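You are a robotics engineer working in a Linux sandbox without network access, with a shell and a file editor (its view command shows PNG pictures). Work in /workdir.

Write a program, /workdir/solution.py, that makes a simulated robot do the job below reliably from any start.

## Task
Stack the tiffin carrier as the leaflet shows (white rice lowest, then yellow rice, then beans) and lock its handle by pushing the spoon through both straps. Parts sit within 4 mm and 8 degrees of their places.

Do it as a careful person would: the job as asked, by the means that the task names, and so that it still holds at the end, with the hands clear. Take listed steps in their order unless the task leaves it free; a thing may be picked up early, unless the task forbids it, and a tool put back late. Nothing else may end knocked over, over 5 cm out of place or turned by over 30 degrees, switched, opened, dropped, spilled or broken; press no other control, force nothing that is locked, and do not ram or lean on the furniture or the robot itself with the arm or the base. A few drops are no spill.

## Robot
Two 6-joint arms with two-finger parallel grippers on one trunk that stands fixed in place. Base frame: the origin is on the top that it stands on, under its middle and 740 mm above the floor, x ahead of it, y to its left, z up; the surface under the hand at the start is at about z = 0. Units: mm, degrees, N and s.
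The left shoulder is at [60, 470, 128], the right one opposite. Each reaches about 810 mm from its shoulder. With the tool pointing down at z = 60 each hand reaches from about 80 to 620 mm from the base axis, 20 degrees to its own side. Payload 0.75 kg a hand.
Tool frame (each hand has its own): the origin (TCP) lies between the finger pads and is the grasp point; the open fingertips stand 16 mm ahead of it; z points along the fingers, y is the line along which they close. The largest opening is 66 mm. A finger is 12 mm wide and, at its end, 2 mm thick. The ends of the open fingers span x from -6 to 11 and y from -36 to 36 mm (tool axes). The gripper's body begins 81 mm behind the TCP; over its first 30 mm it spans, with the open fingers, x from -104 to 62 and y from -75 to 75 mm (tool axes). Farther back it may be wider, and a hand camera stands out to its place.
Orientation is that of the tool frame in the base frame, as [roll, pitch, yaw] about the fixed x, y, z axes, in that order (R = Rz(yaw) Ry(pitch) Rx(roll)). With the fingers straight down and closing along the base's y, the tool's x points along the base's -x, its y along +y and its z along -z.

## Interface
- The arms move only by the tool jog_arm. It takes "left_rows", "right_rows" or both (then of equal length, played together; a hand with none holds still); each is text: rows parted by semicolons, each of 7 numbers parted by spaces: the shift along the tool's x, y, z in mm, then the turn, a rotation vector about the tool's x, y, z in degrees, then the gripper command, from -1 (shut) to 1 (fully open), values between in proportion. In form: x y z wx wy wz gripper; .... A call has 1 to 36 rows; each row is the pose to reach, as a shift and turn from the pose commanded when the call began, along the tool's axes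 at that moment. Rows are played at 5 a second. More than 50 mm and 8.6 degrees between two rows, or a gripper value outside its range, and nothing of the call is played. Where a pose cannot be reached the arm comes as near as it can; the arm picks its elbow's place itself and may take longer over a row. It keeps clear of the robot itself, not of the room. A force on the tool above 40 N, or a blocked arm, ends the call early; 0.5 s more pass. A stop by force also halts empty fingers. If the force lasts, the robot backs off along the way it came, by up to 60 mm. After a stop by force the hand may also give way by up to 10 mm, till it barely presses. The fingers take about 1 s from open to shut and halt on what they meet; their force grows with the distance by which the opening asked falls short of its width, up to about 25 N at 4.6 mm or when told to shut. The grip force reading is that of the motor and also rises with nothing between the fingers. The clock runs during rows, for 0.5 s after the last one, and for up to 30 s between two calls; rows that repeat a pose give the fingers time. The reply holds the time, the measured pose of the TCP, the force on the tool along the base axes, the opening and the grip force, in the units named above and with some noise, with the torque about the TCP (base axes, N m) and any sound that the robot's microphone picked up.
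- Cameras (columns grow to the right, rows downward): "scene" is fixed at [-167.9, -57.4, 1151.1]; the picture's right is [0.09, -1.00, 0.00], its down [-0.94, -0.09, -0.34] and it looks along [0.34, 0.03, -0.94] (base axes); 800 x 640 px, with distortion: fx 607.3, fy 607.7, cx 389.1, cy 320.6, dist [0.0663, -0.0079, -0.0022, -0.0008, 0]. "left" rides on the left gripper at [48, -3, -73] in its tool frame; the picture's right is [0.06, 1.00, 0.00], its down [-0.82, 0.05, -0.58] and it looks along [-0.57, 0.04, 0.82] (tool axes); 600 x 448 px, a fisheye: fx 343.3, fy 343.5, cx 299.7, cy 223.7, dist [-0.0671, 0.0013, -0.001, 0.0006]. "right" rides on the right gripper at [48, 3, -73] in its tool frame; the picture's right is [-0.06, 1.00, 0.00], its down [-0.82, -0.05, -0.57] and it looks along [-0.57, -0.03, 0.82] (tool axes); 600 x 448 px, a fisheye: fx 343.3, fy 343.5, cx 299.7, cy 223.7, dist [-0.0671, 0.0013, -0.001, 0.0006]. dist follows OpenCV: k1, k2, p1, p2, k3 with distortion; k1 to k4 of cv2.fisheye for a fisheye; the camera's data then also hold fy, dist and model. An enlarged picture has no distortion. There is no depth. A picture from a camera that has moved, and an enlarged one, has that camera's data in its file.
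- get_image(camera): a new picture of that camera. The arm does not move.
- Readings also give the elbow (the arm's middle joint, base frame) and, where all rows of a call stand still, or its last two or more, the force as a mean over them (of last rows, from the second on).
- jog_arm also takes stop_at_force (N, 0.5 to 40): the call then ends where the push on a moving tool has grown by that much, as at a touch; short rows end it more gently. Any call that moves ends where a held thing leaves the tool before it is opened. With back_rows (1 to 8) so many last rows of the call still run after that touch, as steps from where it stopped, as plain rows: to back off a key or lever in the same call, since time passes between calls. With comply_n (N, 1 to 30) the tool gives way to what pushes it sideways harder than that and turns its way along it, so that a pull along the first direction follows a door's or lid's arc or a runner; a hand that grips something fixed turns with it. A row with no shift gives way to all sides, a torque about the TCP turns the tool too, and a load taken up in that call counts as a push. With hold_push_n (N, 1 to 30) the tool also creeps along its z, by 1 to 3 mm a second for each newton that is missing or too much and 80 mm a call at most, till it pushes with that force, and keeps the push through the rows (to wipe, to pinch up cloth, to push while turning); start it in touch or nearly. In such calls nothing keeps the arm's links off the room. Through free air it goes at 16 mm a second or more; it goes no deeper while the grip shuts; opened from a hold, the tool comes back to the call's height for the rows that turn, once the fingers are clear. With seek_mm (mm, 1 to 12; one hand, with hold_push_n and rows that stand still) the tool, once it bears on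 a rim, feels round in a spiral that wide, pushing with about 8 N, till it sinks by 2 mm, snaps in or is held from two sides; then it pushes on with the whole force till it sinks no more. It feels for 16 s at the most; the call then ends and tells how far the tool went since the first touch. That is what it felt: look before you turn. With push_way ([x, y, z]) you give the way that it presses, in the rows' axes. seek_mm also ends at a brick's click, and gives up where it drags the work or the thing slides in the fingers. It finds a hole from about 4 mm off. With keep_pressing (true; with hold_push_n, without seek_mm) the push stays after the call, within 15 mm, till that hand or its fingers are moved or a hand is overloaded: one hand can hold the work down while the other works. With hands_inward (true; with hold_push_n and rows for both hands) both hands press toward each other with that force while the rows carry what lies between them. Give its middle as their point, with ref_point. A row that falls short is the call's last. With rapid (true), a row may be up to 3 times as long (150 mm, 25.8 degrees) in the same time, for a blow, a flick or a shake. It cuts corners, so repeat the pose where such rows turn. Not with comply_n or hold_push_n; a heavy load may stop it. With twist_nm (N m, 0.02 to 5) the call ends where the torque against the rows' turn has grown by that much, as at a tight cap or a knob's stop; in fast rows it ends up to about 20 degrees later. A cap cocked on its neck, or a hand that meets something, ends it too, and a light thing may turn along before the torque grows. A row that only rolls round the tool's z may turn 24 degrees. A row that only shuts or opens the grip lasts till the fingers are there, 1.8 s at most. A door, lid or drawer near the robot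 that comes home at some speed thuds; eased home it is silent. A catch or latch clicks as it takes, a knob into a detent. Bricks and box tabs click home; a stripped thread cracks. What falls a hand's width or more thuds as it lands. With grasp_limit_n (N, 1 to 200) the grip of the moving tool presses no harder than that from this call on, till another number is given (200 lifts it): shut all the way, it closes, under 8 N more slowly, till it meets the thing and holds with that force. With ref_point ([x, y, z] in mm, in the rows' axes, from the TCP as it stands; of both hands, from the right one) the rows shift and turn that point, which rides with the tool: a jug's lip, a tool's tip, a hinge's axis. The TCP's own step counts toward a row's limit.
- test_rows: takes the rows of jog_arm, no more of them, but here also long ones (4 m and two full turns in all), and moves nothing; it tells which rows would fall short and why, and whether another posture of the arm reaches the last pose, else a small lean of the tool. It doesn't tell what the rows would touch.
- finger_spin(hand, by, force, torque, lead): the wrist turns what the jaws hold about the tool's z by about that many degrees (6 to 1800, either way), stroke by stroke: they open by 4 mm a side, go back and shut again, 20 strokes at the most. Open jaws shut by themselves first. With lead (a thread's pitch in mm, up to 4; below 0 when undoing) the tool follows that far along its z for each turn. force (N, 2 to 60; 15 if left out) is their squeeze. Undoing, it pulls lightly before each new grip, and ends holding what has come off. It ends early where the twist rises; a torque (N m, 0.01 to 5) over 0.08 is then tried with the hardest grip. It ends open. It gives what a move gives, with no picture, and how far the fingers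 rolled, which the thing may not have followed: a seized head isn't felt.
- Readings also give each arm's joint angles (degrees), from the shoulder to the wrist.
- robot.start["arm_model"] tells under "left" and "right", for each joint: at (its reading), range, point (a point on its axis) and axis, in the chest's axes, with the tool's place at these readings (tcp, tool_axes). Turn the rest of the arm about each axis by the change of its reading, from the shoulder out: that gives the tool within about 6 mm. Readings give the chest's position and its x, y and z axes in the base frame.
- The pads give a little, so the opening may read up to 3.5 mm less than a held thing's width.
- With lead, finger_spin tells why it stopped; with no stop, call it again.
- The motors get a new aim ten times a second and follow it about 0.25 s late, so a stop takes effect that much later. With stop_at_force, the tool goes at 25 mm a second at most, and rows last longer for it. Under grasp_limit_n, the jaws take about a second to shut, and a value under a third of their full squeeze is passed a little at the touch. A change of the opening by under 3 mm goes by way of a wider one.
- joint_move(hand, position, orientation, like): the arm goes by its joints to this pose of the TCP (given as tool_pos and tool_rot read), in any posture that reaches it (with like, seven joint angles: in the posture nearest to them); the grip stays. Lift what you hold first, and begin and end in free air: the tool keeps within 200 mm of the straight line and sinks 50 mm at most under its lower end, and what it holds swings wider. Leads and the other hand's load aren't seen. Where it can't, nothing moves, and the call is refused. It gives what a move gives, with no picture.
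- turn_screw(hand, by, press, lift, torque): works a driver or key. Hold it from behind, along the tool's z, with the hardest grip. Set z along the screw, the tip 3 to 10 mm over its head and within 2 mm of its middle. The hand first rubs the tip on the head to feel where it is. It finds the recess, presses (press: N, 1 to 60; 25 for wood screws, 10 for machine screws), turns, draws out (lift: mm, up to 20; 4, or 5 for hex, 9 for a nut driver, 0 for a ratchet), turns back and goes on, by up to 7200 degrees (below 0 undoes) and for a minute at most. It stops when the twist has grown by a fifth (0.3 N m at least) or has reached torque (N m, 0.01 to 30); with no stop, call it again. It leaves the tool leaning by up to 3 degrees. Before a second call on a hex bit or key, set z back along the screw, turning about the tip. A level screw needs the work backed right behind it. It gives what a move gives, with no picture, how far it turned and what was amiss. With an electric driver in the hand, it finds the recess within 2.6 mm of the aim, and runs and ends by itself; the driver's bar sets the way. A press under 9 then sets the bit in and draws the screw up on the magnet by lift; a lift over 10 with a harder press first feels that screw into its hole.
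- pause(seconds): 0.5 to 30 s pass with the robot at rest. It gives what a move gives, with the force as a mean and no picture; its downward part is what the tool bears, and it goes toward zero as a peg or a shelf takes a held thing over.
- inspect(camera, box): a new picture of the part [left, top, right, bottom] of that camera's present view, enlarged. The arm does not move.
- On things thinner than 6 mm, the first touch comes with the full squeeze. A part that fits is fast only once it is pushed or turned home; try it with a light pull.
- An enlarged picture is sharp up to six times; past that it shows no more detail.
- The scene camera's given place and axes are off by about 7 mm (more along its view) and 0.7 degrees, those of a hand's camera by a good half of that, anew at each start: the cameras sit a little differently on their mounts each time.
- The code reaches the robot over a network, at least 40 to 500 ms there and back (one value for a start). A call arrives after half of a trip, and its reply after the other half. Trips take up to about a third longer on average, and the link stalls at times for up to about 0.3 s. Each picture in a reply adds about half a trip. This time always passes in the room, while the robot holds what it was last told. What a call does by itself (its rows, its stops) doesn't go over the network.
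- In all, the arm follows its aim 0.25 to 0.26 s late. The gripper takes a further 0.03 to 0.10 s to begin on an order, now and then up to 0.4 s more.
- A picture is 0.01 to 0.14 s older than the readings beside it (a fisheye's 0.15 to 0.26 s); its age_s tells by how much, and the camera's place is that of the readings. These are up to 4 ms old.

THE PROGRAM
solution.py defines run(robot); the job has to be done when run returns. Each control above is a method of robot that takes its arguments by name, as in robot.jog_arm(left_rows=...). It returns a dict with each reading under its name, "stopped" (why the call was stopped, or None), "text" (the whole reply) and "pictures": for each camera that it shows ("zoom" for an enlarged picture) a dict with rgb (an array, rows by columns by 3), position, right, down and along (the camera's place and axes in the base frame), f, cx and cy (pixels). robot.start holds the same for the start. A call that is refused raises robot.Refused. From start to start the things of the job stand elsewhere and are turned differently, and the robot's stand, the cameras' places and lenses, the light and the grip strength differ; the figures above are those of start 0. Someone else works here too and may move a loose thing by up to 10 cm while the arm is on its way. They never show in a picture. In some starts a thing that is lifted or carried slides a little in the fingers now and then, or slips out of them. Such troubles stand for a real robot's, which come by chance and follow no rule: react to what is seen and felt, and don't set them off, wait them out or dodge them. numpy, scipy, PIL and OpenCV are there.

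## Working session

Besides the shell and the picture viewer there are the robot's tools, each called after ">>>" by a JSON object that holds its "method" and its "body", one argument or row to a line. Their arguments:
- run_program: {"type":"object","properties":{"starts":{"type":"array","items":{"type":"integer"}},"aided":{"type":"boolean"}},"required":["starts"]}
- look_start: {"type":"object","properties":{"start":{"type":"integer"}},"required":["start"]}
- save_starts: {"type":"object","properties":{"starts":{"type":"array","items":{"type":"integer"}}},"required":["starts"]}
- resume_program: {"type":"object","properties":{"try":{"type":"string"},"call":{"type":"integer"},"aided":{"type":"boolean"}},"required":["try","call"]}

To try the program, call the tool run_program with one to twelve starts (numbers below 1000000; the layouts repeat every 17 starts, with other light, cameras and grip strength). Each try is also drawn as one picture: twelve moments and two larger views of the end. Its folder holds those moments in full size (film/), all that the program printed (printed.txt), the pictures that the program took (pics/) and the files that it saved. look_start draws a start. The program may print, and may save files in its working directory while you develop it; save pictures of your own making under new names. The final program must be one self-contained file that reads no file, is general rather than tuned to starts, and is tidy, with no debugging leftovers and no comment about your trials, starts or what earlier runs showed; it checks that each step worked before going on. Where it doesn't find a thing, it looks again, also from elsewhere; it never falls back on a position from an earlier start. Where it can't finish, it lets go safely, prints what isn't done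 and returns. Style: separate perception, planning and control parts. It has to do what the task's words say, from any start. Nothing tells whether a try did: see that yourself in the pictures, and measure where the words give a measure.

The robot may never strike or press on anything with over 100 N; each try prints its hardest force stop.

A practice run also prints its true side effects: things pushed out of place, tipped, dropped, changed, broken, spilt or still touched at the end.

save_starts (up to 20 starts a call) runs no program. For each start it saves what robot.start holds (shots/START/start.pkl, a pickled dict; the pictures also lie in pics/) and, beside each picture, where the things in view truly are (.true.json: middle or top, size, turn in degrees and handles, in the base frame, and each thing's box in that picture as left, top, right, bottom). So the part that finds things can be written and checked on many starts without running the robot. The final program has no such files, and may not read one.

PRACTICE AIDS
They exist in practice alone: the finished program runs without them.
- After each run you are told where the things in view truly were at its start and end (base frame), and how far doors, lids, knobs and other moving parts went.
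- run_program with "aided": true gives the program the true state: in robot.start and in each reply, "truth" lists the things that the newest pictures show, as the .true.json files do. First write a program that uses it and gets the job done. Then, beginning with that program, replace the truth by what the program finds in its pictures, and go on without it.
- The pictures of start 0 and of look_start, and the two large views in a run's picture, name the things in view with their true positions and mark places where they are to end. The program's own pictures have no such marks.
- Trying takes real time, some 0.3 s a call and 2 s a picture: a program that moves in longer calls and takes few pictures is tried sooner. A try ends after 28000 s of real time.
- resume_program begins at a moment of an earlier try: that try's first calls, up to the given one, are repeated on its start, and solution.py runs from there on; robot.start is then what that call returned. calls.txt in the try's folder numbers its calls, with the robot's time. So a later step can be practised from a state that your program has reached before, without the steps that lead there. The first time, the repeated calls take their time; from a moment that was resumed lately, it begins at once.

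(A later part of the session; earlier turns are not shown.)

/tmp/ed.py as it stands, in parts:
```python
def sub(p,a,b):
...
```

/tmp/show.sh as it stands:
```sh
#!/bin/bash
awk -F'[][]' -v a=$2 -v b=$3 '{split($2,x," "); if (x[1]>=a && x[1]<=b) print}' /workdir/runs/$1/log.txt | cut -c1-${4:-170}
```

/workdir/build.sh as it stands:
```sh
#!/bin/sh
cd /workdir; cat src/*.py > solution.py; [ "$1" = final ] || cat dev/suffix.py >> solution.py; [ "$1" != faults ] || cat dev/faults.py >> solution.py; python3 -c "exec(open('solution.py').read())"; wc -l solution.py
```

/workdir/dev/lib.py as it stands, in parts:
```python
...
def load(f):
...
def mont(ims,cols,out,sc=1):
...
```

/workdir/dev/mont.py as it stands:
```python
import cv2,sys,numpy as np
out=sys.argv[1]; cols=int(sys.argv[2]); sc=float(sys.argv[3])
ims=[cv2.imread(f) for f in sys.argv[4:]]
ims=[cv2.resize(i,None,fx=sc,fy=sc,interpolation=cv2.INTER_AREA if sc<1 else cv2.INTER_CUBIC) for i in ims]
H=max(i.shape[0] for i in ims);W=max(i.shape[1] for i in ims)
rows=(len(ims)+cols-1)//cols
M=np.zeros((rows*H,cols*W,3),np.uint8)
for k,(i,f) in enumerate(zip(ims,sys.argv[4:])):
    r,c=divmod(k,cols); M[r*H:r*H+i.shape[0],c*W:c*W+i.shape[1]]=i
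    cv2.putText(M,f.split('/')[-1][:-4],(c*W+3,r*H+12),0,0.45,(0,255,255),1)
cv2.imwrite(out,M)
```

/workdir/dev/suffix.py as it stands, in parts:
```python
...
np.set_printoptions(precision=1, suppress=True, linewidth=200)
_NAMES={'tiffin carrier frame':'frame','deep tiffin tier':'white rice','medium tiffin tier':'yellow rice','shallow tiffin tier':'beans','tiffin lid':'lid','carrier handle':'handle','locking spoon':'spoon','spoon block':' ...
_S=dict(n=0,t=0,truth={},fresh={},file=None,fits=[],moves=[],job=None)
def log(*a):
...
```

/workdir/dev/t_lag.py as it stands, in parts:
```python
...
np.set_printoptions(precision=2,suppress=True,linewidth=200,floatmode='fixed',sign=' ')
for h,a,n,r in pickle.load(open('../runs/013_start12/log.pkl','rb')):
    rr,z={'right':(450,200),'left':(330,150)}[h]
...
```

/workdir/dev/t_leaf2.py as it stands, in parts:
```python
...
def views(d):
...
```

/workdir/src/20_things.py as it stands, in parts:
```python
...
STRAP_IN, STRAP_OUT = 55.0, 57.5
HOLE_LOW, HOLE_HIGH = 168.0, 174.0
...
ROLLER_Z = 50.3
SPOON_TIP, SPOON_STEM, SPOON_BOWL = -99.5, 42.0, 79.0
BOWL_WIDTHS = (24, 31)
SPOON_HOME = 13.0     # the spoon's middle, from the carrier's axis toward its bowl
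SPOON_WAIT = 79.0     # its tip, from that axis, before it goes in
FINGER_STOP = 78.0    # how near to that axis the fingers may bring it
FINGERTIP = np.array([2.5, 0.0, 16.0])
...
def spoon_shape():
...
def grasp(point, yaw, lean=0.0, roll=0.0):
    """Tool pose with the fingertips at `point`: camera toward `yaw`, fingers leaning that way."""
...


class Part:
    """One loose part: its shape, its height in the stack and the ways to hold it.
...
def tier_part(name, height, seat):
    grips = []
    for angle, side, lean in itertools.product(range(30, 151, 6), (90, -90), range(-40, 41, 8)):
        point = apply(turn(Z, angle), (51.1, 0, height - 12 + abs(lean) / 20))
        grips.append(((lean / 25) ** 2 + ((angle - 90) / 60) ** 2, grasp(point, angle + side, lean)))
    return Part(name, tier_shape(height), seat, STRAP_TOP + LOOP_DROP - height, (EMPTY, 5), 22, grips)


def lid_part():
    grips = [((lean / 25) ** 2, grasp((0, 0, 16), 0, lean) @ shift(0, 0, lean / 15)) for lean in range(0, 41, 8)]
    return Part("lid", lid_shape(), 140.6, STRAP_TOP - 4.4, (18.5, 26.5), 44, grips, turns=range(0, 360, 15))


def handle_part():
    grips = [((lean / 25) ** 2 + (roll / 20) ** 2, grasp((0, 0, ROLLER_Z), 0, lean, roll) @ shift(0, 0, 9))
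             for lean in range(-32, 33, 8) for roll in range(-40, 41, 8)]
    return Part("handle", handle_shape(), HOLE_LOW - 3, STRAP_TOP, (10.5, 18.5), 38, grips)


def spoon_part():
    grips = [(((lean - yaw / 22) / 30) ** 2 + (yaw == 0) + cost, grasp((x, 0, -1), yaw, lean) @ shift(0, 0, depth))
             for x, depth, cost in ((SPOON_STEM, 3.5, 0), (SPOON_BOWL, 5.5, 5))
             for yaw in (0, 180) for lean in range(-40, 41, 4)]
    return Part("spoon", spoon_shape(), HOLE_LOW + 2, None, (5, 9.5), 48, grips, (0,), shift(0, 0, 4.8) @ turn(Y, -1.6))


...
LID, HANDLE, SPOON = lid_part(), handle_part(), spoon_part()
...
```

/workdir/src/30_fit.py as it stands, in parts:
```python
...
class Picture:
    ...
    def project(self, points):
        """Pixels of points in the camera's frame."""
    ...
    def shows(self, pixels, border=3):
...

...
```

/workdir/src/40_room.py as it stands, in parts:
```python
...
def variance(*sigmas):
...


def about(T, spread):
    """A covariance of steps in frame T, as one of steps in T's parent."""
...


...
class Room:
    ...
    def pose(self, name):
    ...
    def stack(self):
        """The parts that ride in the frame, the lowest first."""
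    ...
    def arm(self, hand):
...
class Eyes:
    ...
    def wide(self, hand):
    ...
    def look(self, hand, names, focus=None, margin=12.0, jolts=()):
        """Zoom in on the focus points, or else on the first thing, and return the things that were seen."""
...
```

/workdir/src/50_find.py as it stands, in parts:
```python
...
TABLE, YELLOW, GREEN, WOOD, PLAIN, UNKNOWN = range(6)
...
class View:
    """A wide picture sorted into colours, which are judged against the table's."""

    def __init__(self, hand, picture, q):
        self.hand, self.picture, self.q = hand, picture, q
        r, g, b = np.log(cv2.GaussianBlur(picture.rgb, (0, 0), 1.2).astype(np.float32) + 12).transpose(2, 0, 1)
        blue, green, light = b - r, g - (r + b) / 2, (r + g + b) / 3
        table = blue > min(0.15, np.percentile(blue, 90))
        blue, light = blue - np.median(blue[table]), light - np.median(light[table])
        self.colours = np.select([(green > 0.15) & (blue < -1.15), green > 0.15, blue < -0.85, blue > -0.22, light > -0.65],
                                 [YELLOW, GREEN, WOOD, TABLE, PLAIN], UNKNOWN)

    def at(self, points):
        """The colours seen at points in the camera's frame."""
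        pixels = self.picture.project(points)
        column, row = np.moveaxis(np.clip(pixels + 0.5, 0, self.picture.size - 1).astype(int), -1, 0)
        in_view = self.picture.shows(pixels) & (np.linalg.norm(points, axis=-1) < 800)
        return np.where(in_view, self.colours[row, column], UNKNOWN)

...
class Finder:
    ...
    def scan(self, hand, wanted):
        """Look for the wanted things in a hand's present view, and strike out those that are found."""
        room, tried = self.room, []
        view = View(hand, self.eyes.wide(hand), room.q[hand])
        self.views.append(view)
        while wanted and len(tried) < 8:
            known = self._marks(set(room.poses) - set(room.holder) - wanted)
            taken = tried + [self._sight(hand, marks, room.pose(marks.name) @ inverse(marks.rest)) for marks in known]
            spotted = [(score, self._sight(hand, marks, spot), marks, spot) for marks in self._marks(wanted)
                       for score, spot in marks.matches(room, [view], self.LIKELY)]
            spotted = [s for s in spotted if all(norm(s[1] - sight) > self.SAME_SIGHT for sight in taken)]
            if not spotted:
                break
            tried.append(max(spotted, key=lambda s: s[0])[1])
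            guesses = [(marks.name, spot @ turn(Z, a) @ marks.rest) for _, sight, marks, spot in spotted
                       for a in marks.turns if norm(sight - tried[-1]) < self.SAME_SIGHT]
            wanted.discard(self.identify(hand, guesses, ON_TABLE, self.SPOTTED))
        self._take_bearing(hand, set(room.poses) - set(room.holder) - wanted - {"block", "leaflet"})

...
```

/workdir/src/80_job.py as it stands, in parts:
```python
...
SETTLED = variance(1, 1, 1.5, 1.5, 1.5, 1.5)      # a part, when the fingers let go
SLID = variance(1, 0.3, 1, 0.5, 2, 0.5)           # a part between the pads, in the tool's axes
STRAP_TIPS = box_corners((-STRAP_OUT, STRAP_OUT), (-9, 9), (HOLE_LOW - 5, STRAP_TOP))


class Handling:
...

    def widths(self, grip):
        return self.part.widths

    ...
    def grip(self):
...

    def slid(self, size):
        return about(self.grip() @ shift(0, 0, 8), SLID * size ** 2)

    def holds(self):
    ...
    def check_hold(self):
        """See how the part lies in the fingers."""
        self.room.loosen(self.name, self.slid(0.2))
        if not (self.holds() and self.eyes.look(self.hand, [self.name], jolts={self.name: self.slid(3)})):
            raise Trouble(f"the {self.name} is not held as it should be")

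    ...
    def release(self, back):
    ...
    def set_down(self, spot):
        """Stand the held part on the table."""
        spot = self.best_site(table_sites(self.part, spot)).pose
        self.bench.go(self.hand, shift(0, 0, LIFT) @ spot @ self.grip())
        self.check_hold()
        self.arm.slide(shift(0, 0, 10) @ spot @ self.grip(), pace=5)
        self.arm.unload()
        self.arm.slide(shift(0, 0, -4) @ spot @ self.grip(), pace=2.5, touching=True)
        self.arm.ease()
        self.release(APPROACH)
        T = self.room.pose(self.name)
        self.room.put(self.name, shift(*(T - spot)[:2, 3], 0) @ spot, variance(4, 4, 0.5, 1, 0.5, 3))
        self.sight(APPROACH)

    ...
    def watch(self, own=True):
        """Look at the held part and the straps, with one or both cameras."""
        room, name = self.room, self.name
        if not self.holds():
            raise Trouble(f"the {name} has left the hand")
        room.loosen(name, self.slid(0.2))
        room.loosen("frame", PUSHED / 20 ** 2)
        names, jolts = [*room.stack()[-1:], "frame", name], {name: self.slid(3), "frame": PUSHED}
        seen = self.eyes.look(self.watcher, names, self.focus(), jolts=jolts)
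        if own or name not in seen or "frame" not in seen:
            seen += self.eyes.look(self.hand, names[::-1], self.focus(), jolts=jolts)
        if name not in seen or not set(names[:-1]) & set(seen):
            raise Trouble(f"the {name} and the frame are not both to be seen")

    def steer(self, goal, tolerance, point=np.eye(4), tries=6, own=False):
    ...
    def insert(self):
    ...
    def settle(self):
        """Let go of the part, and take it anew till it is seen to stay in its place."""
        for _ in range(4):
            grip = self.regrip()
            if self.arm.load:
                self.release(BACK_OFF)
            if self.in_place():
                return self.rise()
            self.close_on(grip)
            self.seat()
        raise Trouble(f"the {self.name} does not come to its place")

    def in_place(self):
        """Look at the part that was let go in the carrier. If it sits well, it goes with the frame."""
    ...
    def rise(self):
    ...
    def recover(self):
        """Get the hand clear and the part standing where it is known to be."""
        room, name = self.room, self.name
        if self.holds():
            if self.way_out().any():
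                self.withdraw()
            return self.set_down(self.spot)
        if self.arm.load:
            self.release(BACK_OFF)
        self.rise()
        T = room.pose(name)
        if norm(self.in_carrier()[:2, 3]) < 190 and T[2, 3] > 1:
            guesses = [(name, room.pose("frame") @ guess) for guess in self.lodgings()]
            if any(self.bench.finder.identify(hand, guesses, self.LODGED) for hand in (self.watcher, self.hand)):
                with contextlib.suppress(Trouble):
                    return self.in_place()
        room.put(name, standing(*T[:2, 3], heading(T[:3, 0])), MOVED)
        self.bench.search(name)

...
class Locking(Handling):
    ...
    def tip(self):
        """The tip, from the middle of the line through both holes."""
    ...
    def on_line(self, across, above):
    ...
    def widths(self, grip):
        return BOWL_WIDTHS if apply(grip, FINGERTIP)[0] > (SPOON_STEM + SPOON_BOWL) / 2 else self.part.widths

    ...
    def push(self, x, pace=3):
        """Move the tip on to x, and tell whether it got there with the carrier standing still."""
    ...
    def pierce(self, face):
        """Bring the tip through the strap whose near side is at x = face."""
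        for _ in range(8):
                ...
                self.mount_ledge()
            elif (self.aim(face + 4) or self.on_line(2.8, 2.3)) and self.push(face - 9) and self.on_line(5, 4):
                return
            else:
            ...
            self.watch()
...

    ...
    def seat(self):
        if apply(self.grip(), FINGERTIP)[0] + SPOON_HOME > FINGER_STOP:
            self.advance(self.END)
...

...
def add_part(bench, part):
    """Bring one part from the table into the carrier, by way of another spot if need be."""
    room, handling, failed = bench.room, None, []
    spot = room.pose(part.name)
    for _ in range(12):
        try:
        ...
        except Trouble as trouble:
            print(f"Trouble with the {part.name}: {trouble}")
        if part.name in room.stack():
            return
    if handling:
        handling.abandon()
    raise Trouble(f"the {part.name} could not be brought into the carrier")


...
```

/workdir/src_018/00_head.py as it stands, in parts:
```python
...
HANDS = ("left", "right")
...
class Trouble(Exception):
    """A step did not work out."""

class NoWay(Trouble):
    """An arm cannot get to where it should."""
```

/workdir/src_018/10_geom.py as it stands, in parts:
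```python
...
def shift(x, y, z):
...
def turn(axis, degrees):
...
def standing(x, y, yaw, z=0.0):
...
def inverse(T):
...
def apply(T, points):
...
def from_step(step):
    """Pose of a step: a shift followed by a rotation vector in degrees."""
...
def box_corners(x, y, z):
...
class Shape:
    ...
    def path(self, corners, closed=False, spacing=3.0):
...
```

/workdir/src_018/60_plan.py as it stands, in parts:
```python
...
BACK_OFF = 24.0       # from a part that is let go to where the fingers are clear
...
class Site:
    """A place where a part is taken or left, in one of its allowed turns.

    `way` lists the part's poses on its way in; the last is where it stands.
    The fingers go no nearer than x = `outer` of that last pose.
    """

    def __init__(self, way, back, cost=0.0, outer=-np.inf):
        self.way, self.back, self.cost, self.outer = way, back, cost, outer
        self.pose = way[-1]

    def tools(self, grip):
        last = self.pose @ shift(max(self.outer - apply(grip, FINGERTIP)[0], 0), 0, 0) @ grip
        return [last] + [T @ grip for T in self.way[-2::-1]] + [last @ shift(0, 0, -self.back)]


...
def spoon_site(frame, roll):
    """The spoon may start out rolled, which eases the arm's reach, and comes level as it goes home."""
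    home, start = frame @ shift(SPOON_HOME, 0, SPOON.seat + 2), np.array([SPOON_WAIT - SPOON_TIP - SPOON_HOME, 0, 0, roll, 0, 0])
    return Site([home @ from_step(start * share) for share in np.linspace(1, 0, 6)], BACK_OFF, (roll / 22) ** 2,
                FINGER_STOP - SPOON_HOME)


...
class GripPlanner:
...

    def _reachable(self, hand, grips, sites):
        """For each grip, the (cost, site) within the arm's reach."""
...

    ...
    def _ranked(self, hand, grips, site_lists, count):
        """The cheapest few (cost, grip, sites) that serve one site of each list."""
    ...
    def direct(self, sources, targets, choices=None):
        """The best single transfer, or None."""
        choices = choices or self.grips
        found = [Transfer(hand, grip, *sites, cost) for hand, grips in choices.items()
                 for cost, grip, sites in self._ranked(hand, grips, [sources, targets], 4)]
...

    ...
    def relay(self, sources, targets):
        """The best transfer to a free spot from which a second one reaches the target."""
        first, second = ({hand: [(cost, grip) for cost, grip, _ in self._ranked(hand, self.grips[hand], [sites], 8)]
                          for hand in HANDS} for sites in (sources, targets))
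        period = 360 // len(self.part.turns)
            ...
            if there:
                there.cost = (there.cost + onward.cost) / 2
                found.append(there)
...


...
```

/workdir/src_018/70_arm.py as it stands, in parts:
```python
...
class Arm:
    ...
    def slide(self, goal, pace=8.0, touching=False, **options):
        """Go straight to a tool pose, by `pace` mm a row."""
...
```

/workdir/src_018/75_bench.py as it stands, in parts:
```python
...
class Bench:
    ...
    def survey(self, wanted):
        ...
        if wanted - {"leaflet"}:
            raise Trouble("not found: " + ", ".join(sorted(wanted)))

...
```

```bash
cd /workdir && /tmp/show.sh 019_start71 403 409 180 | grep -v move; n=$(grep "not both" runs/019_start74/log.txt | head -1 | sed 's/^\[ *\([0-9]*\).*/\1/'); echo $n; /tmp/show.sh 019_start74 $((n-5)) $n 180 | grep -v move;  python3 dev/mont.py /tmp/m.png 3 0.8 runs/019_start71/ov_405.jpg runs/019_start71/ov_407.jpg runs/019_start71/ov_408.jpg runs/019_start74/ov_$((n-3)).jpg runs/019_start74/ov_$((n-1)).jpg runs/019_start74/ov_$n.jpg
```

```text
[404   692]    fit l handle      q0.69 n349 d[-0.1  0.1 -0.   0.  -0.   0. ] sd[1.5 0.8 1.6 0.2 0.3 0.3]
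[404   692]    fit l frame       q0.61 n209 d[-0.1  0.   0.2 -0.1  0.   0. ] sd[0.6 0.6 0.3 0.2 0.2 0.2]
[404   692]    wide l frame       q0.61 n210 d[-0.1 -0.2  0.2 -0.2  0.   0.2]
[404   692]    fit l spoon       q0.00 n  0 d[ 0.5 -0.2 -2.6  0.   0.  -0.1] sd[1.9 2.1 2.7 0.7 0.6 0.5]
[404   692]    wide l spoon       q0.00 n  0 d[ 0.5 -0.2 -2.7 -0.4  0.1 -0.1]
[405   692]    fit r spoon       q0.63 n 44 d[ 0.  0. -0.  0. -0.  0.] sd[0.6 0.2 0.5 0.6 0.5 0.2]
[405   692]    wide r spoon       q0.63 n 44 d[ 0.   0.   0.1  0.  -0.1  0.1]
[405   692]    fit r frame       q0.70 n114 d[ 0.3  0.4 -0.  -0.  -0.1 -0. ] sd[2.6 3.3 3.  0.5 0.4 0.5]
[405   692]    fit r handle      q0.77 n 71 d[-0.1 -0.   0.1  0.   0.  -0. ] sd[1.4 0.3 0.4 0.4 0.2 0.2]
[405   692]   WATCH spoon est c[-64.2  -1.  168.3] rpy[ 0.1 -0.3  0.1] z171.3 tip[-35.3   0.9  -1.2] true c[-64.   -0.5 167. ] yaw0 tilt3 F[407.9 -13.4][408.0, -10.0]t0
[407   694]    fit l handle      q0.69 n350 d[ 0.   0.1 -0.1  0.   0.  -0. ] sd[1.5 0.8 1.7 0.2 0.3 0.3]
[407   694]    fit l frame       q0.60 n208 d[-0.1  0.   0.1 -0.1 -0.   0. ] sd[0.6 0.6 0.3 0.2 0.2 0.2]
[407   694]    wide l frame       q0.60 n210 d[-0.1 -0.2  0.2 -0.2 -0.   0.1]
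[407   694]    fit l spoon       q0.00 n  0 d[ 0.2 -0.2 -2.6 -0.1  0.  -0.1] sd[1.7 1.6 2.2 0.7 0.5 0.4]
[407   694]    wide l spoon       q0.00 n  0 d[ 0.  -0.2 -2.7 -0.9  0.1 -0.1]
[408   694]    fit r spoon       q0.54 n 34 d[-0.   0.   0.1  0.   0.1 -0. ] sd[0.6 0.2 0.5 0.6 0.5 0.2]
[408   694]    wide r spoon       q0.53 n 33 d[-0.   0.   0.   0.   0.2 -0. ]
[408   694]    fit r frame       q0.69 n107 d[ 0.4 -0.3  0.   0.  -0.  -0. ] sd[2.1 2.4 2.3 0.5 0.3 0.4]
[408   694]    fit r handle      q0.76 n 61 d[ 0.  -0.1  0.1  0.   0.  -0. ] sd[1.3 0.3 0.4 0.4 0.2 0.2]
[408   694] == TROUBLE the spoon and the frame are not both to be seen
[408   694] == recover spoon
[408   694] == withdraw spoon
[408   694] == post_watcher spoon
473
[469   942]    fit r handle      q0.70 n356 d[ 0. -0.  0. -0. -0.  0.] sd[0.8 0.5 0.8 0.2 0.2 0.2]
[469   942]    fit r frame       q0.66 n211 d[ 0.   0.   0.1 -0.  -0.  -0. ] sd[0.5 0.6 0.3 0.2 0.1 0.2]
[469   942]    wide r frame       q0.65 n211 d[ 0.   0.1  0.1 -0.   0.  -0.2]
[469   942]    fit r spoon       q0.52 n118 d[ 0.  -0.1  0.4 -0.2  0.1 -0. ] sd[1.  1.  0.9 0.6 0.5 0.4]
[469   942]    wide r spoon       q0.54 n119 d[ 0.2  0.1  0.4 -1.4  0.4 -0.2]
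[470   942]    fit l spoon       q0.47 n 24 d[ 0. -0. -0.  0. -0. -0.] sd[0.7 0.3 0.5 0.5 0.3 0.3]
[470   942]    wide l spoon       q0.45 n 24 d[ 0.  -0.   0.1  0.   0.1 -0. ]
[470   942]    fit l frame       q0.70 n103 d[-0.4  0.   0.3 -0.   0.1 -0.1] sd[1.4 2.  0.8 0.5 0.2 0.3]
[470   942]    fit l handle      q0.79 n 36 d[-0.1  0.1  0.1 -0.   0.  -0. ] sd[0.9 0.3 0.3 0.4 0.2 0.2]
[470   942]   WATCH spoon est c[ 49.3   0.1 168.9] rpy[ 1.1 -0.1  0.2] z171.9 tip[-50.2  -0.3  -0.4] true c[ 49.8   0.5 168. ] yaw0 tilt2 F[409.9 140.4][407.0, 138.0]t0
[472   946]    fit r handle      q0.69 n349 d[ 0.1  0.  -0.1  0.  -0.   0.1] sd[0.7 0.5 0.7 0.2 0.1 0.2]
[472   946]    fit r frame       q0.65 n205 d[-0.   0.   0.1 -0.   0.  -0. ] sd[0.5 0.6 0.3 0.2 0.1 0.2]
[472   946]    wide r frame       q0.65 n205 d[-0.   0.1  0.1 -0.   0.  -0.2]
[472   946]    fit r spoon       q0.00 n  0 d[ 0.6  0.1 -2.5  0.1 -0.2  0. ] sd[1.4 1.8 2.1 0.7 0.5 0.5]
[472   946]    wide r spoon       q0.00 n  0 d[-3.4  0.4 -2.5  0.6 -0.1 -0.2]
[473   946]    fit l spoon       q0.68 n 26 d[ 0.  -0.  -0.1  0.  -0.1 -0. ] sd[0.7 0.3 0.5 0.5 0.5 0.3]
[473   946]    fit l frame       q0.70 n 87 d[-0.   0.1 -0.2 -0.   0.  -0.1] sd[2.  2.7 2.2 0.5 0.3 0.4]
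[473   946]    fit l handle      q0.80 n 32 d[-0.1  0.   0.   0.   0.  -0.1] sd[1.2 0.4 0.4 0.5 0.2 0.3]
[473   946] == TROUBLE the spoon and the frame are not both to be seen
[473   946] == release spoon 24.0
```

View /tmp/m.png

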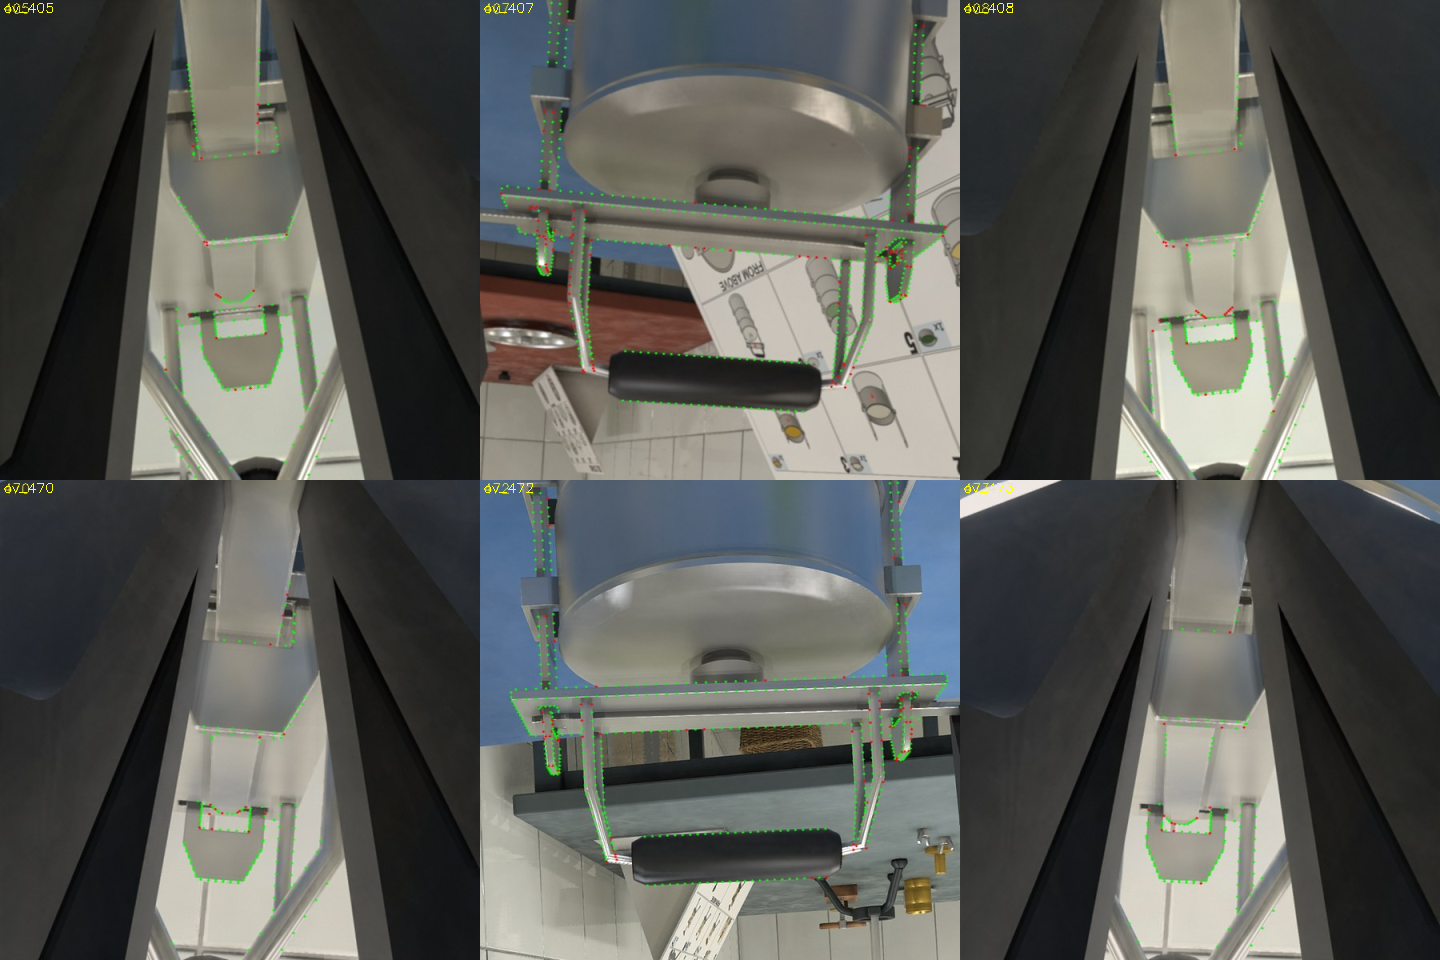

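```bash
cd /workdir && fs=""; for p in 70:370 78:338 69:391 75:359 79:437; do s=${p%:*}; n=${p#*:}; c=$(ls runs/019_start$s/ov_*.jpg | awk -F'[_.]' -v n=$n '{if ($(NF-1)+0>n) print}' | head -2); fs="$fs $c"; done; c=$(ls runs/019_start77/ov_*.jpg | awk -F'[_.]' '{if ($(NF-1)+0>307) print}' | head -2); python3 dev/mont.py /tmp/m.png 4 0.62 $fs $c; echo $fs $c | tr ' ' '\n' | sed 's/runs.019_//' | tr '\n' ' '
```

```text
start70/ov_1004.jpg start70/ov_1023.jpg start78/ov_1000.jpg start78/ov_1014.jpg start69/ov_395.jpg start69/ov_396.jpg start75/ov_363.jpg start75/ov_364.jpg start79/ov_441.jpg start79/ov_442.jpg start77/ov_317.jpg start77/ov_339.jpg 
```

View /tmp/m.png

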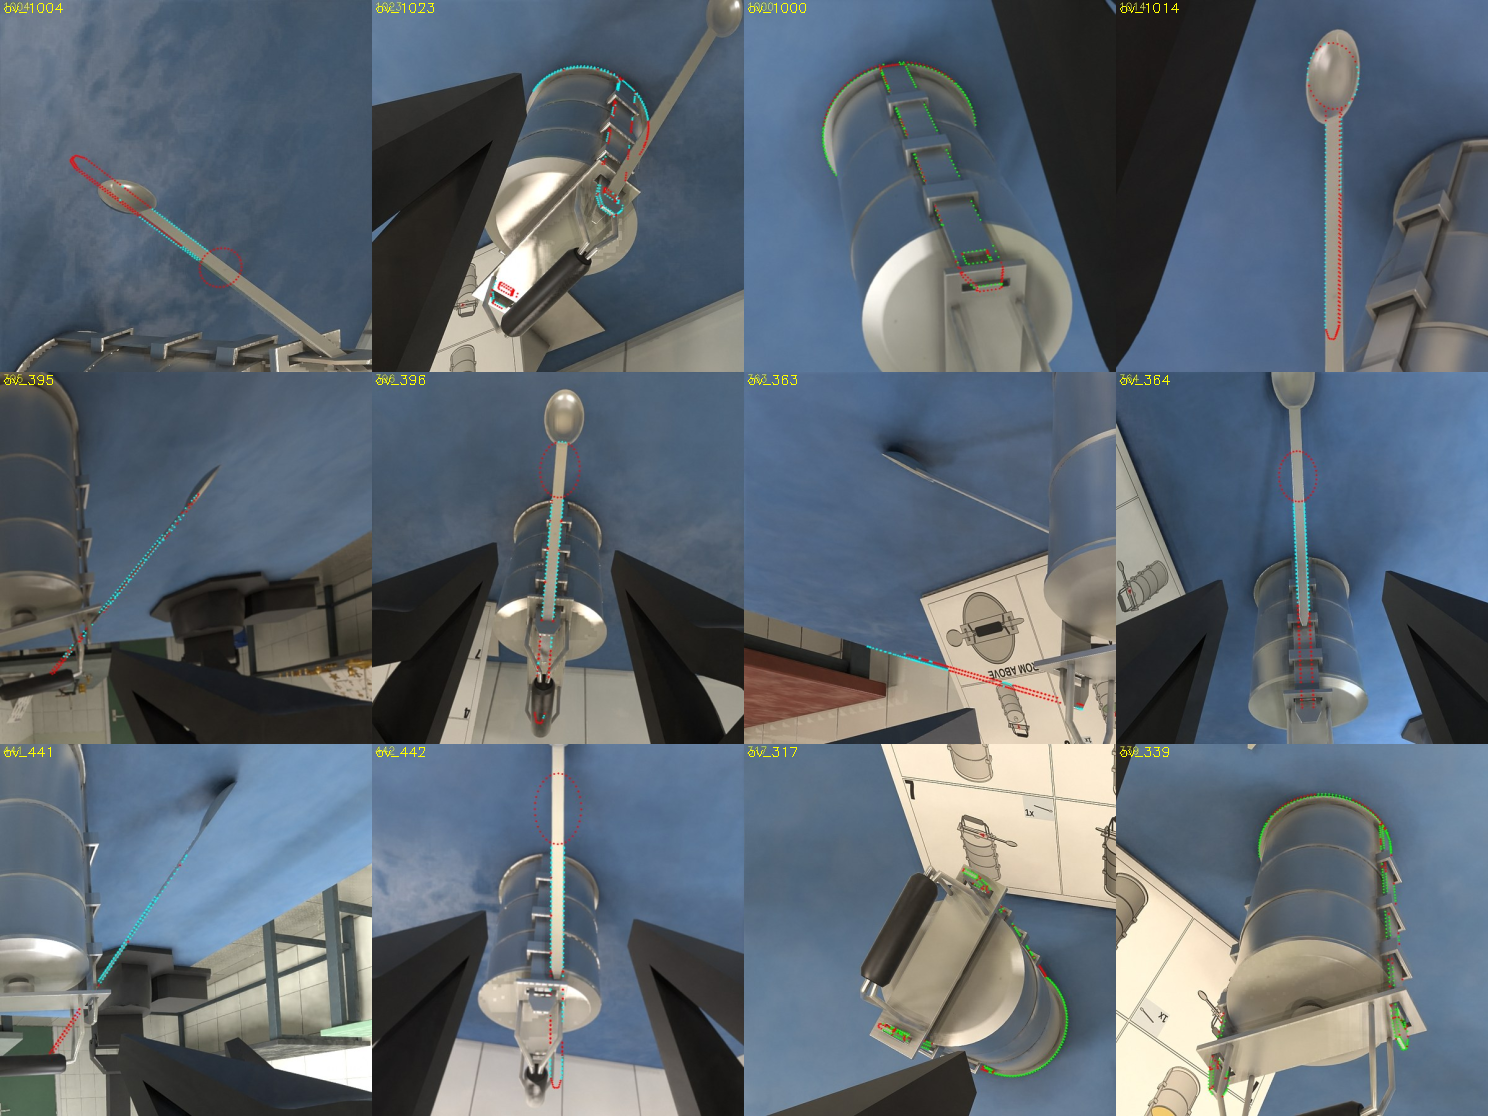

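```bash
cd /workdir && cat > /tmp/blk.py <<'E'
import sys; sys.path.insert(0,'/workdir/dev')
from lib import *
o=[]
for f in sorted(glob.glob('/workdir/shots/*/pics/000_scene.true.json')):
    t={x['name']:x for x in json.load(open(f))['things']}
    if 'locking spoon' in t and 'spoon block' in t:
        a,b=t['locking spoon'],t['spoon block']; o.append(apply(inverse(standing(*a['centre'][:2],a['yaw'])),b['centre'])[:2].round(1))
print(np.array(o).T)
ims=[]
for R,n0 in (('019_start72',265),('018_start38',0),('018_start44',0)):
    R='/workdir/runs/'+R
    fits,_=pickle.load(open(R+'/log.pkl','rb'))
    calls=[l.split() for l in open(R+'/calls.txt')]
    ins=[int(c[0]) for c in calls if c[-1]=='inspect']
    z=sorted(glob.glob(R+'/pics/*_zoom.png'))
    c=[f for f in fits if f['name']=='spoon' and f['q']>0.5 and 'spoon' not in f['holder'] and 'handle' in f['holder']]
    for f in (c[0],c[2]):
        pic=load(z[ins.index(f['n'])]); S=1.6; im=cv2.resize(pic.rgb[:,:,::-1],None,fx=S,fy=S).copy()
        for x in (50.5,60.5,-34.5,-44.5):
            for zz,col in ((-2,(0,255,0)),(-14,(0,255,255))):
                for p in pic.project(apply(f['T'],box_corners((x,),np.linspace(-25,25,21),(zz,))))*S: cv2.circle(im,tuple(int(v) for v in p),1,col,-1)
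        m=pic.project(apply(f['T'],(30,0,0)))*S; x,y=int(np.clip(m[0]-240,0,max(im.shape[1]-480,0))),int(np.clip(m[1]-240,0,max(im.shape[0]-480,0)))
        ims.append(im[y:y+480,x:x+480])
mont(ims[::2]+ims[1::2],3,'/tmp/m2.png')
E
python3 /tmp/blk.py; grep -h "== plan spoon" runs/01[789]*/log.txt | cut -c14-80 | awk '{print $6,$8,$10,$11,$12,$13}' | sort | uniq -c | sort -k3,3n | awk '{printf "%s | ", $0} END {print ""}' | tr -s ' ' | cut -c1-1800
```

```text
[[ 7.6  6.3  7.   7.6  7.3  7.3  7.2  7.   7.6  6.3  7.   8.1  7.2  7.6  7.6  7.2  7.   7.6  6.7  7.6  7.1  7.1]
 [ 0.4 -0.2 -0.1 -0.   0.4 -0.6  0.   0.7  0.4 -0.2 -0.6  0.  -0.5  0.4  0.4 -0.5 -0.6 -0.6 -0.3  0.3 -0.  -0.1]]
 1 0.3 0 [20. 0. -5.] last | 1 0.6 0 [79. 0. -5.] last | 1 1.7 0 [79. 0. -5.] last | 1 2.1 0 [79. 0. -5.] last | 1 3.6 0 [42. 0. -4.5] last | 1 3.6 0 [79. 0. -5.] last | 1 5.3 0 [20. 0. -5.] last | 2 4.7 0 [42. 0. -4.5] last | 3 3.5 0 [42. 0. -4.5] last | 1 0.6 4 [20.3 -0. -5. ] | 1 13.2 4 [19.7 0. -5. ] | 1 3.7 4 [41.8 0. -4.5] last | 1 4.1 4 [42.2 -0. -4.5] last | 1 4.8 4 [42.2 -0. -4.5] last | 1 6.1 4 [79.4 -0. -6.5] last | 1 7.4 4 [42.2 -0. -4.5] last | 2 4.0 4 [42.2 -0. -4.5] last | 1 0.4 8 [78.4 0. -5. ] | 1 0.7 8 [20.6 -0. -5. ] | 1 0.9 8 [78.4 0. -5. ] | 1 3.4 8 [41.5 0. -4.5] last | 1 3.8 8 [41.5 0. -4.5] last | 1 4.2 8 [41.5 0. -4.5] last | 1 4.6 8 [41.5 0. -4.5] last | 1 7.7 8 [42.5 0. -4.5] last | 2 3.1 8 [41.5 0. -4.5] last | 2 3.6 8 [41.5 0. -4.5] last | 10 3.0 8 [41.5 0. -4.5] last | 1 0.3 12 [78.2 0. -4.9] last | 1 0.5 12 [19.2 0. -4.9] last | 1 13.2 12 [19.2 0. -4.9] last | 1 3.5 12 [41.3 0. -4.4] last | 1 5.3 12 [77.9 0. -6.4] last | 2 3.4 12 [41.3 0. -4.4] last | 2 3.6 12 [41.3 0. -4.4] last | 2 3.8 12 [41.3 0. -4.4] last | 2 3.9 12 [41.3 0. -4.4] last | 1 0.2 16 [77.9 0.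 -4.8] last | 1 0.4 16 [77.9 0. -4.8] last | 1 5.5 16 [77.5 0. -6.3] last | 1 0.1 20 [77.6 0. -4.8] last | 1 0.2 20 [77.6 0. -4.8] last | 1 0.3 20 [77.6 0. -4.8] last | 1 0.4 20 [77.6 0. -4.8] last | 1 2.1 20 [77.6 0. -4.8] last | 1 3.4 20 [40.8 0. -4.3] last | 1 3.6 20 [77.6 0. -4.8] last | 1 4.0 20 [40.8 0. -4.3] last | 1 4.3 20 [40.8 0. -4.3] last | 1 4.8 20 [40.8 0. -4.3] last | 1 5.3 20 [77.1 0. -6.2] last | 1 5.5 20 [77.1 0. -6.2] last | 1 6.1 20 [80.4 -0. -4.8] last | 2 0.5 20 [77.6 0. -4.8] last | 1 14.4 24 [80.6 -0. -4.7] last | 1 14.8 24 [80.6 -0. -4.7] last | 1 16.1 24 [80.6 -0. -4.7] last | 1 4.4 28 [40.4 0. -4.1] last | 1 4.2 32 [40.1 0. -4. ] | 1 4.3 32 [40.1 0. -4. ] | 
```

View /tmp/m2.png

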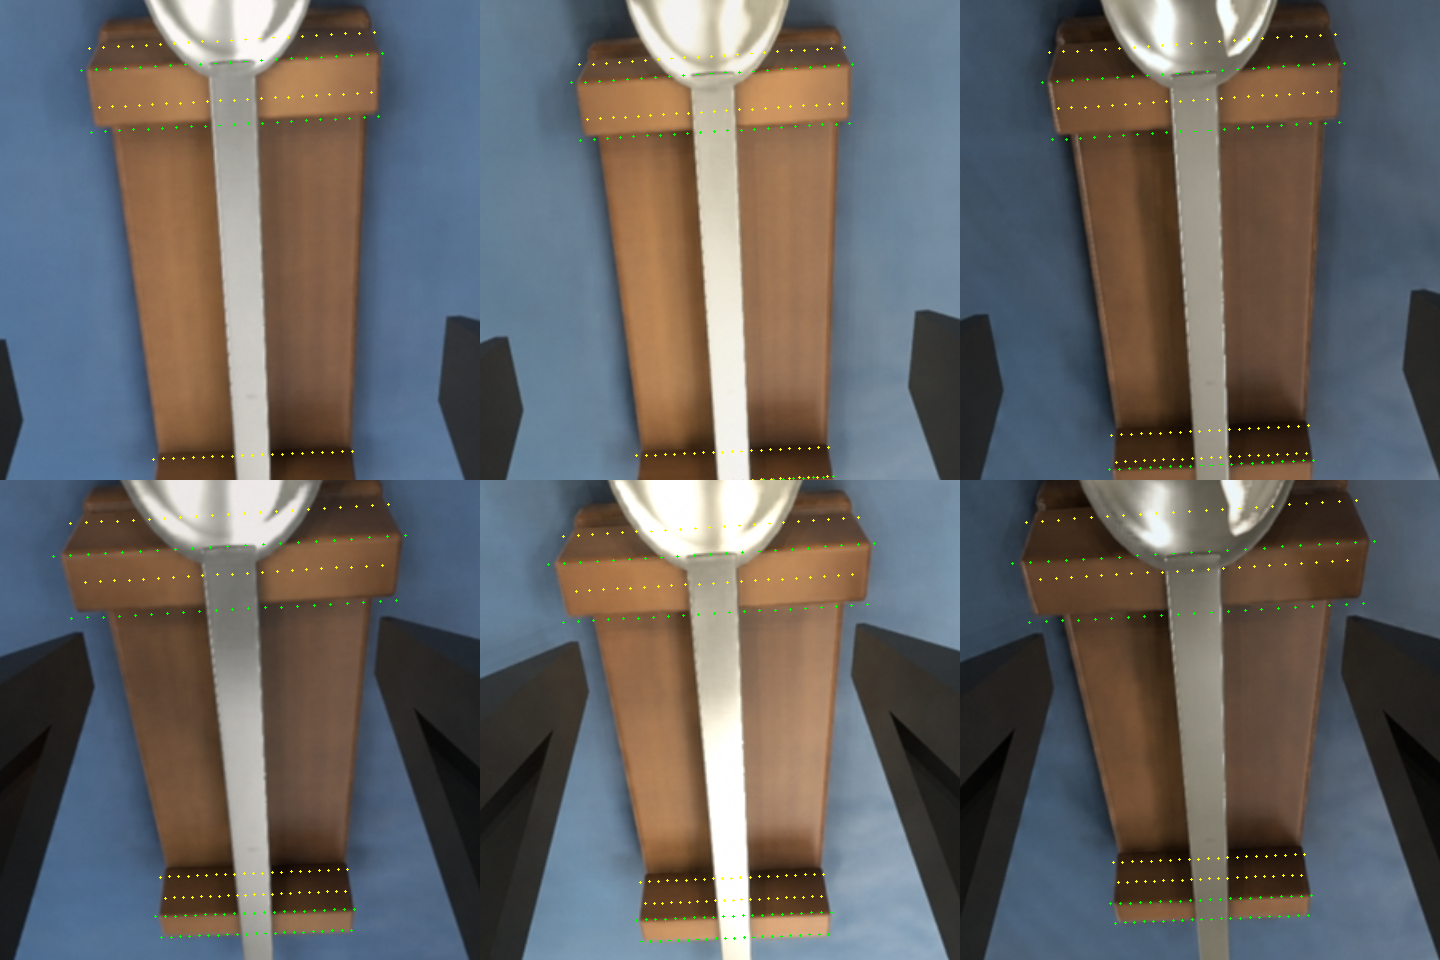

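```bash
cd /workdir && cp -r src src_019 && cat > /tmp/e1.py <<'E'
import sys; sys.path.insert(0,'/tmp')
from ed import sub
# deeper grips
sub('20_things.py','(51.1, 0, height - 12 + abs(lean) / 20)','(51.1, 0, height - 16 + abs(lean) / 16)')
sub('20_things.py','grasp((0, 0, 16), 0, lean) @ shift(0, 0, lean / 15))','grasp((0, 0, 16), 0, lean) @ shift(0, 0, 2.2))')
sub('20_things.py','lean, roll) @ shift(0, 0, 9))','lean, roll) @ shift(0, 0, 14))')
sub('20_things.py','''             for x, depth, cost in ((SPOON_STEM, 3.5, 0), (SPOON_BOWL, 5.5, 5))
             for yaw in (0, 180) for lean in range(-40, 41, 4)]
    return Part("spoon", spoon_shape(), HOLE_LOW + 2, None, (5, 9.5), 48, grips, (0,), shift(0, 0, 4.8) @ turn(Y, -1.6))
''','''             for x, depth, most, cost in ((SPOON_STEM, 8.5, 28, 0), (SPOON_STEM, 3.5, 40, 2), (SPOON_BOWL, 5.5, 40, 7))
             for yaw in (0, 180) for lean in range(-most, most + 1, 4)]
    return Part("spoon", spoon_shape(), HOLE_LOW + 2, None, (5, 9.5), 44, grips, (0,), shift(0, 0, 4.8) @ turn(Y, -1.6))


def by_bowl(grip):
    return apply(grip, FINGERTIP)[0] > (SPOON_STEM + SPOON_BOWL) / 2
''')
sub('20_things.py','-99.5, 42.0, 79.0','-99.5, 41.0, 79.0')
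sub('20_things.py','FINGER_STOP = 78.0    # how near to that axis the fingers may bring it','SPOON_REST = 23.5     # how far it is from home when the fingers on its stem come to the carrier')
sub('60_plan.py','''    The fingers go no nearer than x = `outer` of that last pose.
    """

    def __init__(self, way, back, cost=0.0, outer=-np.inf):
        self.way, self.back, self.cost, self.outer = way, back, cost, outer
        self.pose = way[-1]

    def tools(self, grip):
        last = self.pose @ shift(max(self.outer - apply(grip, FINGERTIP)[0], 0), 0, 0) @ grip
''','''    A spoon that is held by its stem stops `short` of that.
    """

    def __init__(self, way, back, cost=0.0, short=0.0):
        self.way, self.back, self.cost, self.short = way, back, cost, short
        self.pose = way[-1]

    def tools(self, grip):
        last = self.pose @ shift(0 if by_bowl(grip) else self.short, 0, 0) @ grip
''')
sub('60_plan.py','''    home, start = frame @ shift(SPOON_HOME, 0, SPOON.seat + 2), np.array([SPOON_WAIT - SPOON_TIP - SPOON_HOME, 0, 0, roll, 0, 0])
    return Site([home @ from_step(start * share) for share in np.linspace(1, 0, 6)], BACK_OFF, (roll / 22) ** 2,
                FINGER_STOP - SPOON_HOME)
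''','''    home = frame @ shift(SPOON_HOME, 0, SPOON.seat + 2)
    start = np.array([SPOON_WAIT - SPOON_TIP - SPOON_HOME, 0, 0, roll, 0, 0])
    return Site([home @ from_step(start * share) for share in np.linspace(1, 0, 6)], BACK_OFF, (roll / 22) ** 2, SPOON_REST)
''')
sub('60_plan.py','''    def _reachable(self, hand, grips, sites):''','''    def _above_table(self, T):
        """Each hand's grips that keep the fingertips out of the table with the part at T."""
        return {hand: [(cost, grip) for cost, grip in grips if apply(T @ grip, FINGERTIP)[2] > -2]
                for hand, grips in self.grips.items()}

    def _reachable(self, hand, grips, sites):''')
sub('60_plan.py','choices = choices or self.grips\n','choices = choices or self._above_table(sources[0].pose)\n')
sub('60_plan.py','''        first, second = ({hand: [(cost, grip) for cost, grip, _ in self._ranked(hand, self.grips[hand], [sites], 8)]
                          for hand in HANDS} for sites in (sources, targets))''','''        first, second = ({hand: [(cost, grip) for cost, grip, _ in self._ranked(hand, grips, [sites], 8)]
                          for hand, grips in self._above_table(self.part.rest).items()} for sites in (sources, targets))''')
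sub('60_plan.py','there.cost = (there.cost + onward.cost) / 2','there.cost = max((there.cost + onward.cost) / 2, onward.cost)')
sub('80_job.py','return BOWL_WIDTHS if apply(grip, FINGERTIP)[0] > (SPOON_STEM + SPOON_BOWL) / 2 else self.part.widths','return BOWL_WIDTHS if by_bowl(grip) else self.part.widths')
sub('80_job.py','if apply(self.grip(), FINGERTIP)[0] + SPOON_HOME > FINGER_STOP:','if by_bowl(self.grip()):')
sub('80_job.py','self.push(face - 9)','self.push(face - 8)')
sub('80_job.py','''        self.arm.slide(shift(0, 0, -4) @ spot @ self.grip(), pace=2.5, touching=True)
''','''        sink = min(4, apply(spot @ self.grip(), FINGERTIP)[2] + 3)
        self.arm.slide(shift(0, 0, -sink) @ spot @ self.grip(), pace=2.5, touching=True)
''')
sub('80_job.py','self.arm.slide(shift(0, 0, 10) @ spot @ self.grip(), pace=5)','self.arm.slide(shift(0, 0, 12) @ spot @ self.grip(), pace=5)')
# memory
sub('50_find.py','''    def __init__(self, hand, picture, q):
        self.hand, self.picture, self.q = hand, picture, q
        r, g, b = np.log(cv2.GaussianBlur(picture.rgb, (0, 0), 1.2)''','''    def __init__(self, eyes, hand):
        rgb = eyes.wide(hand).rgb
        self.hand, self.lens, self.q = hand, eyes.lens[hand], eyes.room.q[hand]
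        r, g, b = np.log(cv2.GaussianBlur(rgb, (0, 0), 1.2)''')
sub('50_find.py','[YELLOW, GREEN, WOOD, TABLE, PLAIN], UNKNOWN)','[YELLOW, GREEN, WOOD, TABLE, PLAIN], UNKNOWN).astype(np.uint8)')
sub('50_find.py','''        pixels = self.picture.project(points)
        column, row = np.moveaxis(np.clip(pixels + 0.5, 0, self.picture.size - 1).astype(int), -1, 0)
        in_view = self.picture.shows(pixels)''','''        pixels = self.lens.project(points)
        column, row = np.moveaxis(np.clip(pixels + 0.5, 0, self.lens.size - 1).astype(int), -1, 0)
        in_view = self.lens.shows(pixels)''')
sub('50_find.py','''        view = View(hand, self.eyes.wide(hand), room.q[hand])
        self.views.append(view)
''','''        view = View(self.eyes, hand)
        if "leaflet" in wanted:
            self.views.append(view)
''')
sub('50_find.py','view = View(hand, self.eyes.wide(hand), room.q[hand])','view = View(self.eyes, hand)')
E
python3 /tmp/e1.py && cat /tmp/ed.py && cat dev/t_plan.py | head -40
```

```text
def sub(p,a,b):
    p='/workdir/src/'+p if '/' not in p else p
    s=open(p).read(); assert s.count(a)==1,(p,a,s.count(a)); open(p,'w').write(s.replace(a,b))
from truth import *
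import time
def home(h): return joints(h,grasp(SHOULDERS[h]*[1,1,0]+[220,0,300],0))
def desc(t,part):
    a=joints(t.hand,t.source.pose@t.grip); b=joints(t.hand,t.target.way[0]@t.grip)
    return f"{t.hand[0]} c{t.cost:.1f} tilt{180-tilt_of(t.grip):.0f} m{joint_margin(a):.0f}/{joint_margin(b):.0f}"
for s in map(int,sys.argv[1:]):
    P=layout(s); out=[]; t0=time.time()
    for part in PARTS:
        ob=[(SHAPES[n],T) for n,T in P.items() if n!=part.name and not (part is SPOON and n=='block')]+[(STAND,np.eye(4))]
        gp=GripPlanner(part,ob)
        src,tg=table_sites(part,P[part.name]),carrier_sites(part,P['frame'])
        t=gp.direct(src,tg); txt=part.name[:3]+':'+(desc(t,part) if t else '-')
        if t is None or t.cost>5:
            r=gp.relay(src,tg)
            txt+=' RELAY '+(desc(r,part)+str(r.target.pose[:2,3]) if r else 'NONE')
            if r:
                t=gp.direct(table_sites(part,r.target.pose),tg); txt+=' then '+desc(t,part)
        if t:
            try:
                t1=time.time(); rp=RoutePlanner(t.hand,part.widths[0],ob+arm_bodies(other(t.hand),home(other(t.hand)),66),(part.shape,inverse(t.grip)))
                st=rp.route(joints(t.hand,t.source.way[0]@t.grip),joints(t.hand,t.target.way[0]@t.grip)); txt+=f' r{len(st)}({time.time()-t1:.0f}s)'
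            except Trouble as e: txt+=' NOROUTE'
        P[part.name]=(t.target.pose if t else P['frame']@shift(0,0,part.seat))
        out.append(txt)
    print(s,f'{time.time()-t0:.0f}s',' | '.join(out),flush=True)
```

```bash
cd /workdir && cat > /tmp/e2.py <<'E'
import sys; sys.path.insert(0,'/tmp')
from ed import sub
sub('00_head.py','''class NoWay(Trouble):
    """An arm cannot get to where it should."""
''','''class NoWay(Trouble):
    """An arm cannot get to where it should."""


class Lost(Trouble):
    """A thing is nowhere to be seen."""
''')
sub('75_bench.py','raise Trouble("not found: "','raise Lost("not found: "')
sub('80_job.py','''SLID = variance(1, 0.3, 1, 0.5, 2, 0.5)           # a part between the pads, in the tool's axes
''','''SLID = variance(1, 0.3, 1, 0.5, 2, 0.5)           # a part between the pads, in the tool's axes
SAGGED = variance(4, 1, 5, 7, 6, 2)               # a part that has slid to the fingertips
''')
sub('80_job.py','''    def slid(self, size):
        return about(self.grip() @ shift(0, 0, 8), SLID * size ** 2)
''','''    def slid(self, size, spread=SLID):
        return about(self.grip() @ shift(0, 0, 8), spread * size ** 2)
''')
sub('80_job.py','''        if not (self.holds() and self.eyes.look(self.hand, [self.name], jolts={self.name: self.slid(3)})):
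            raise''','''        if not (self.holds() and any(self.eyes.look(self.hand, [self.name], jolts={self.name: jolt})
                                     for jolt in (self.slid(3), self.slid(1, SAGGED)))):
            raise''')
sub('80_job.py','''        if name not in seen or not set(names[:-1]) & set(seen):
            raise Trouble(f"the {name} and the frame are not both to be seen")
''','''        if not set(names[:-1]) & set(seen):
            raise Trouble("the frame is not to be seen")
        if name not in seen and not self.guided():
            self.check_hold()

    def guided(self):
        """Whether the carrier itself keeps the part on its way."""
        return False
''')
sub('80_job.py','''    def widths(self, grip):
        return BOWL''','''    def guided(self):
        return self.home is not None and self.tip()[0] < STRAP_IN - 10 and self.on_line(4, 3)

    def widths(self, grip):
        return BOWL''')
sub('80_job.py','''        if self.arm.load:
            self.release(BACK_OFF)
        self.rise()
        T = room.pose(name)
''','''        fell = self.arm.load
        if fell:
            self.release(BACK_OFF)
        self.rise()
        T = room.pose(name)
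''')
sub('80_job.py','''                with contextlib.suppress(Trouble):
                    return self.in_place()
''','''                with contextlib.suppress(Trouble):
                    return fell or self.in_place()
''')
sub('80_job.py','''    room, handling, failed = bench.room, None, []
''','''    room, handling, failed, losses = bench.room, None, [], 0
''')
sub('80_job.py','''            print(f"Trouble with the {part.name}: {trouble}")
        if part.name in room.stack():
            return
''','''            print(f"Trouble with the {part.name}: {trouble}")
            losses += isinstance(trouble, Lost)
        if part.name in room.stack():
            return
        if losses == 2:
            break
''')
E
python3 /tmp/e2.py && ./build.sh && cd dev && (python3 t_plan.py 0 1 2 3 4 5 6 7 8 > /tmp/p1.txt & python3 t_plan.py 9 10 11 12 13 14 15 16 > /tmp/p2.txt; wait; cat /tmp/p1.txt /tmp/p2.txt | sed 's/ r[0-9]([0-9]*s)//g; s/tilt/t/g')
```

```text
2276 solution.py
Still running in the background as job /tmp/bash_jobs.1000/6a9707736189 (pid 23833).
```

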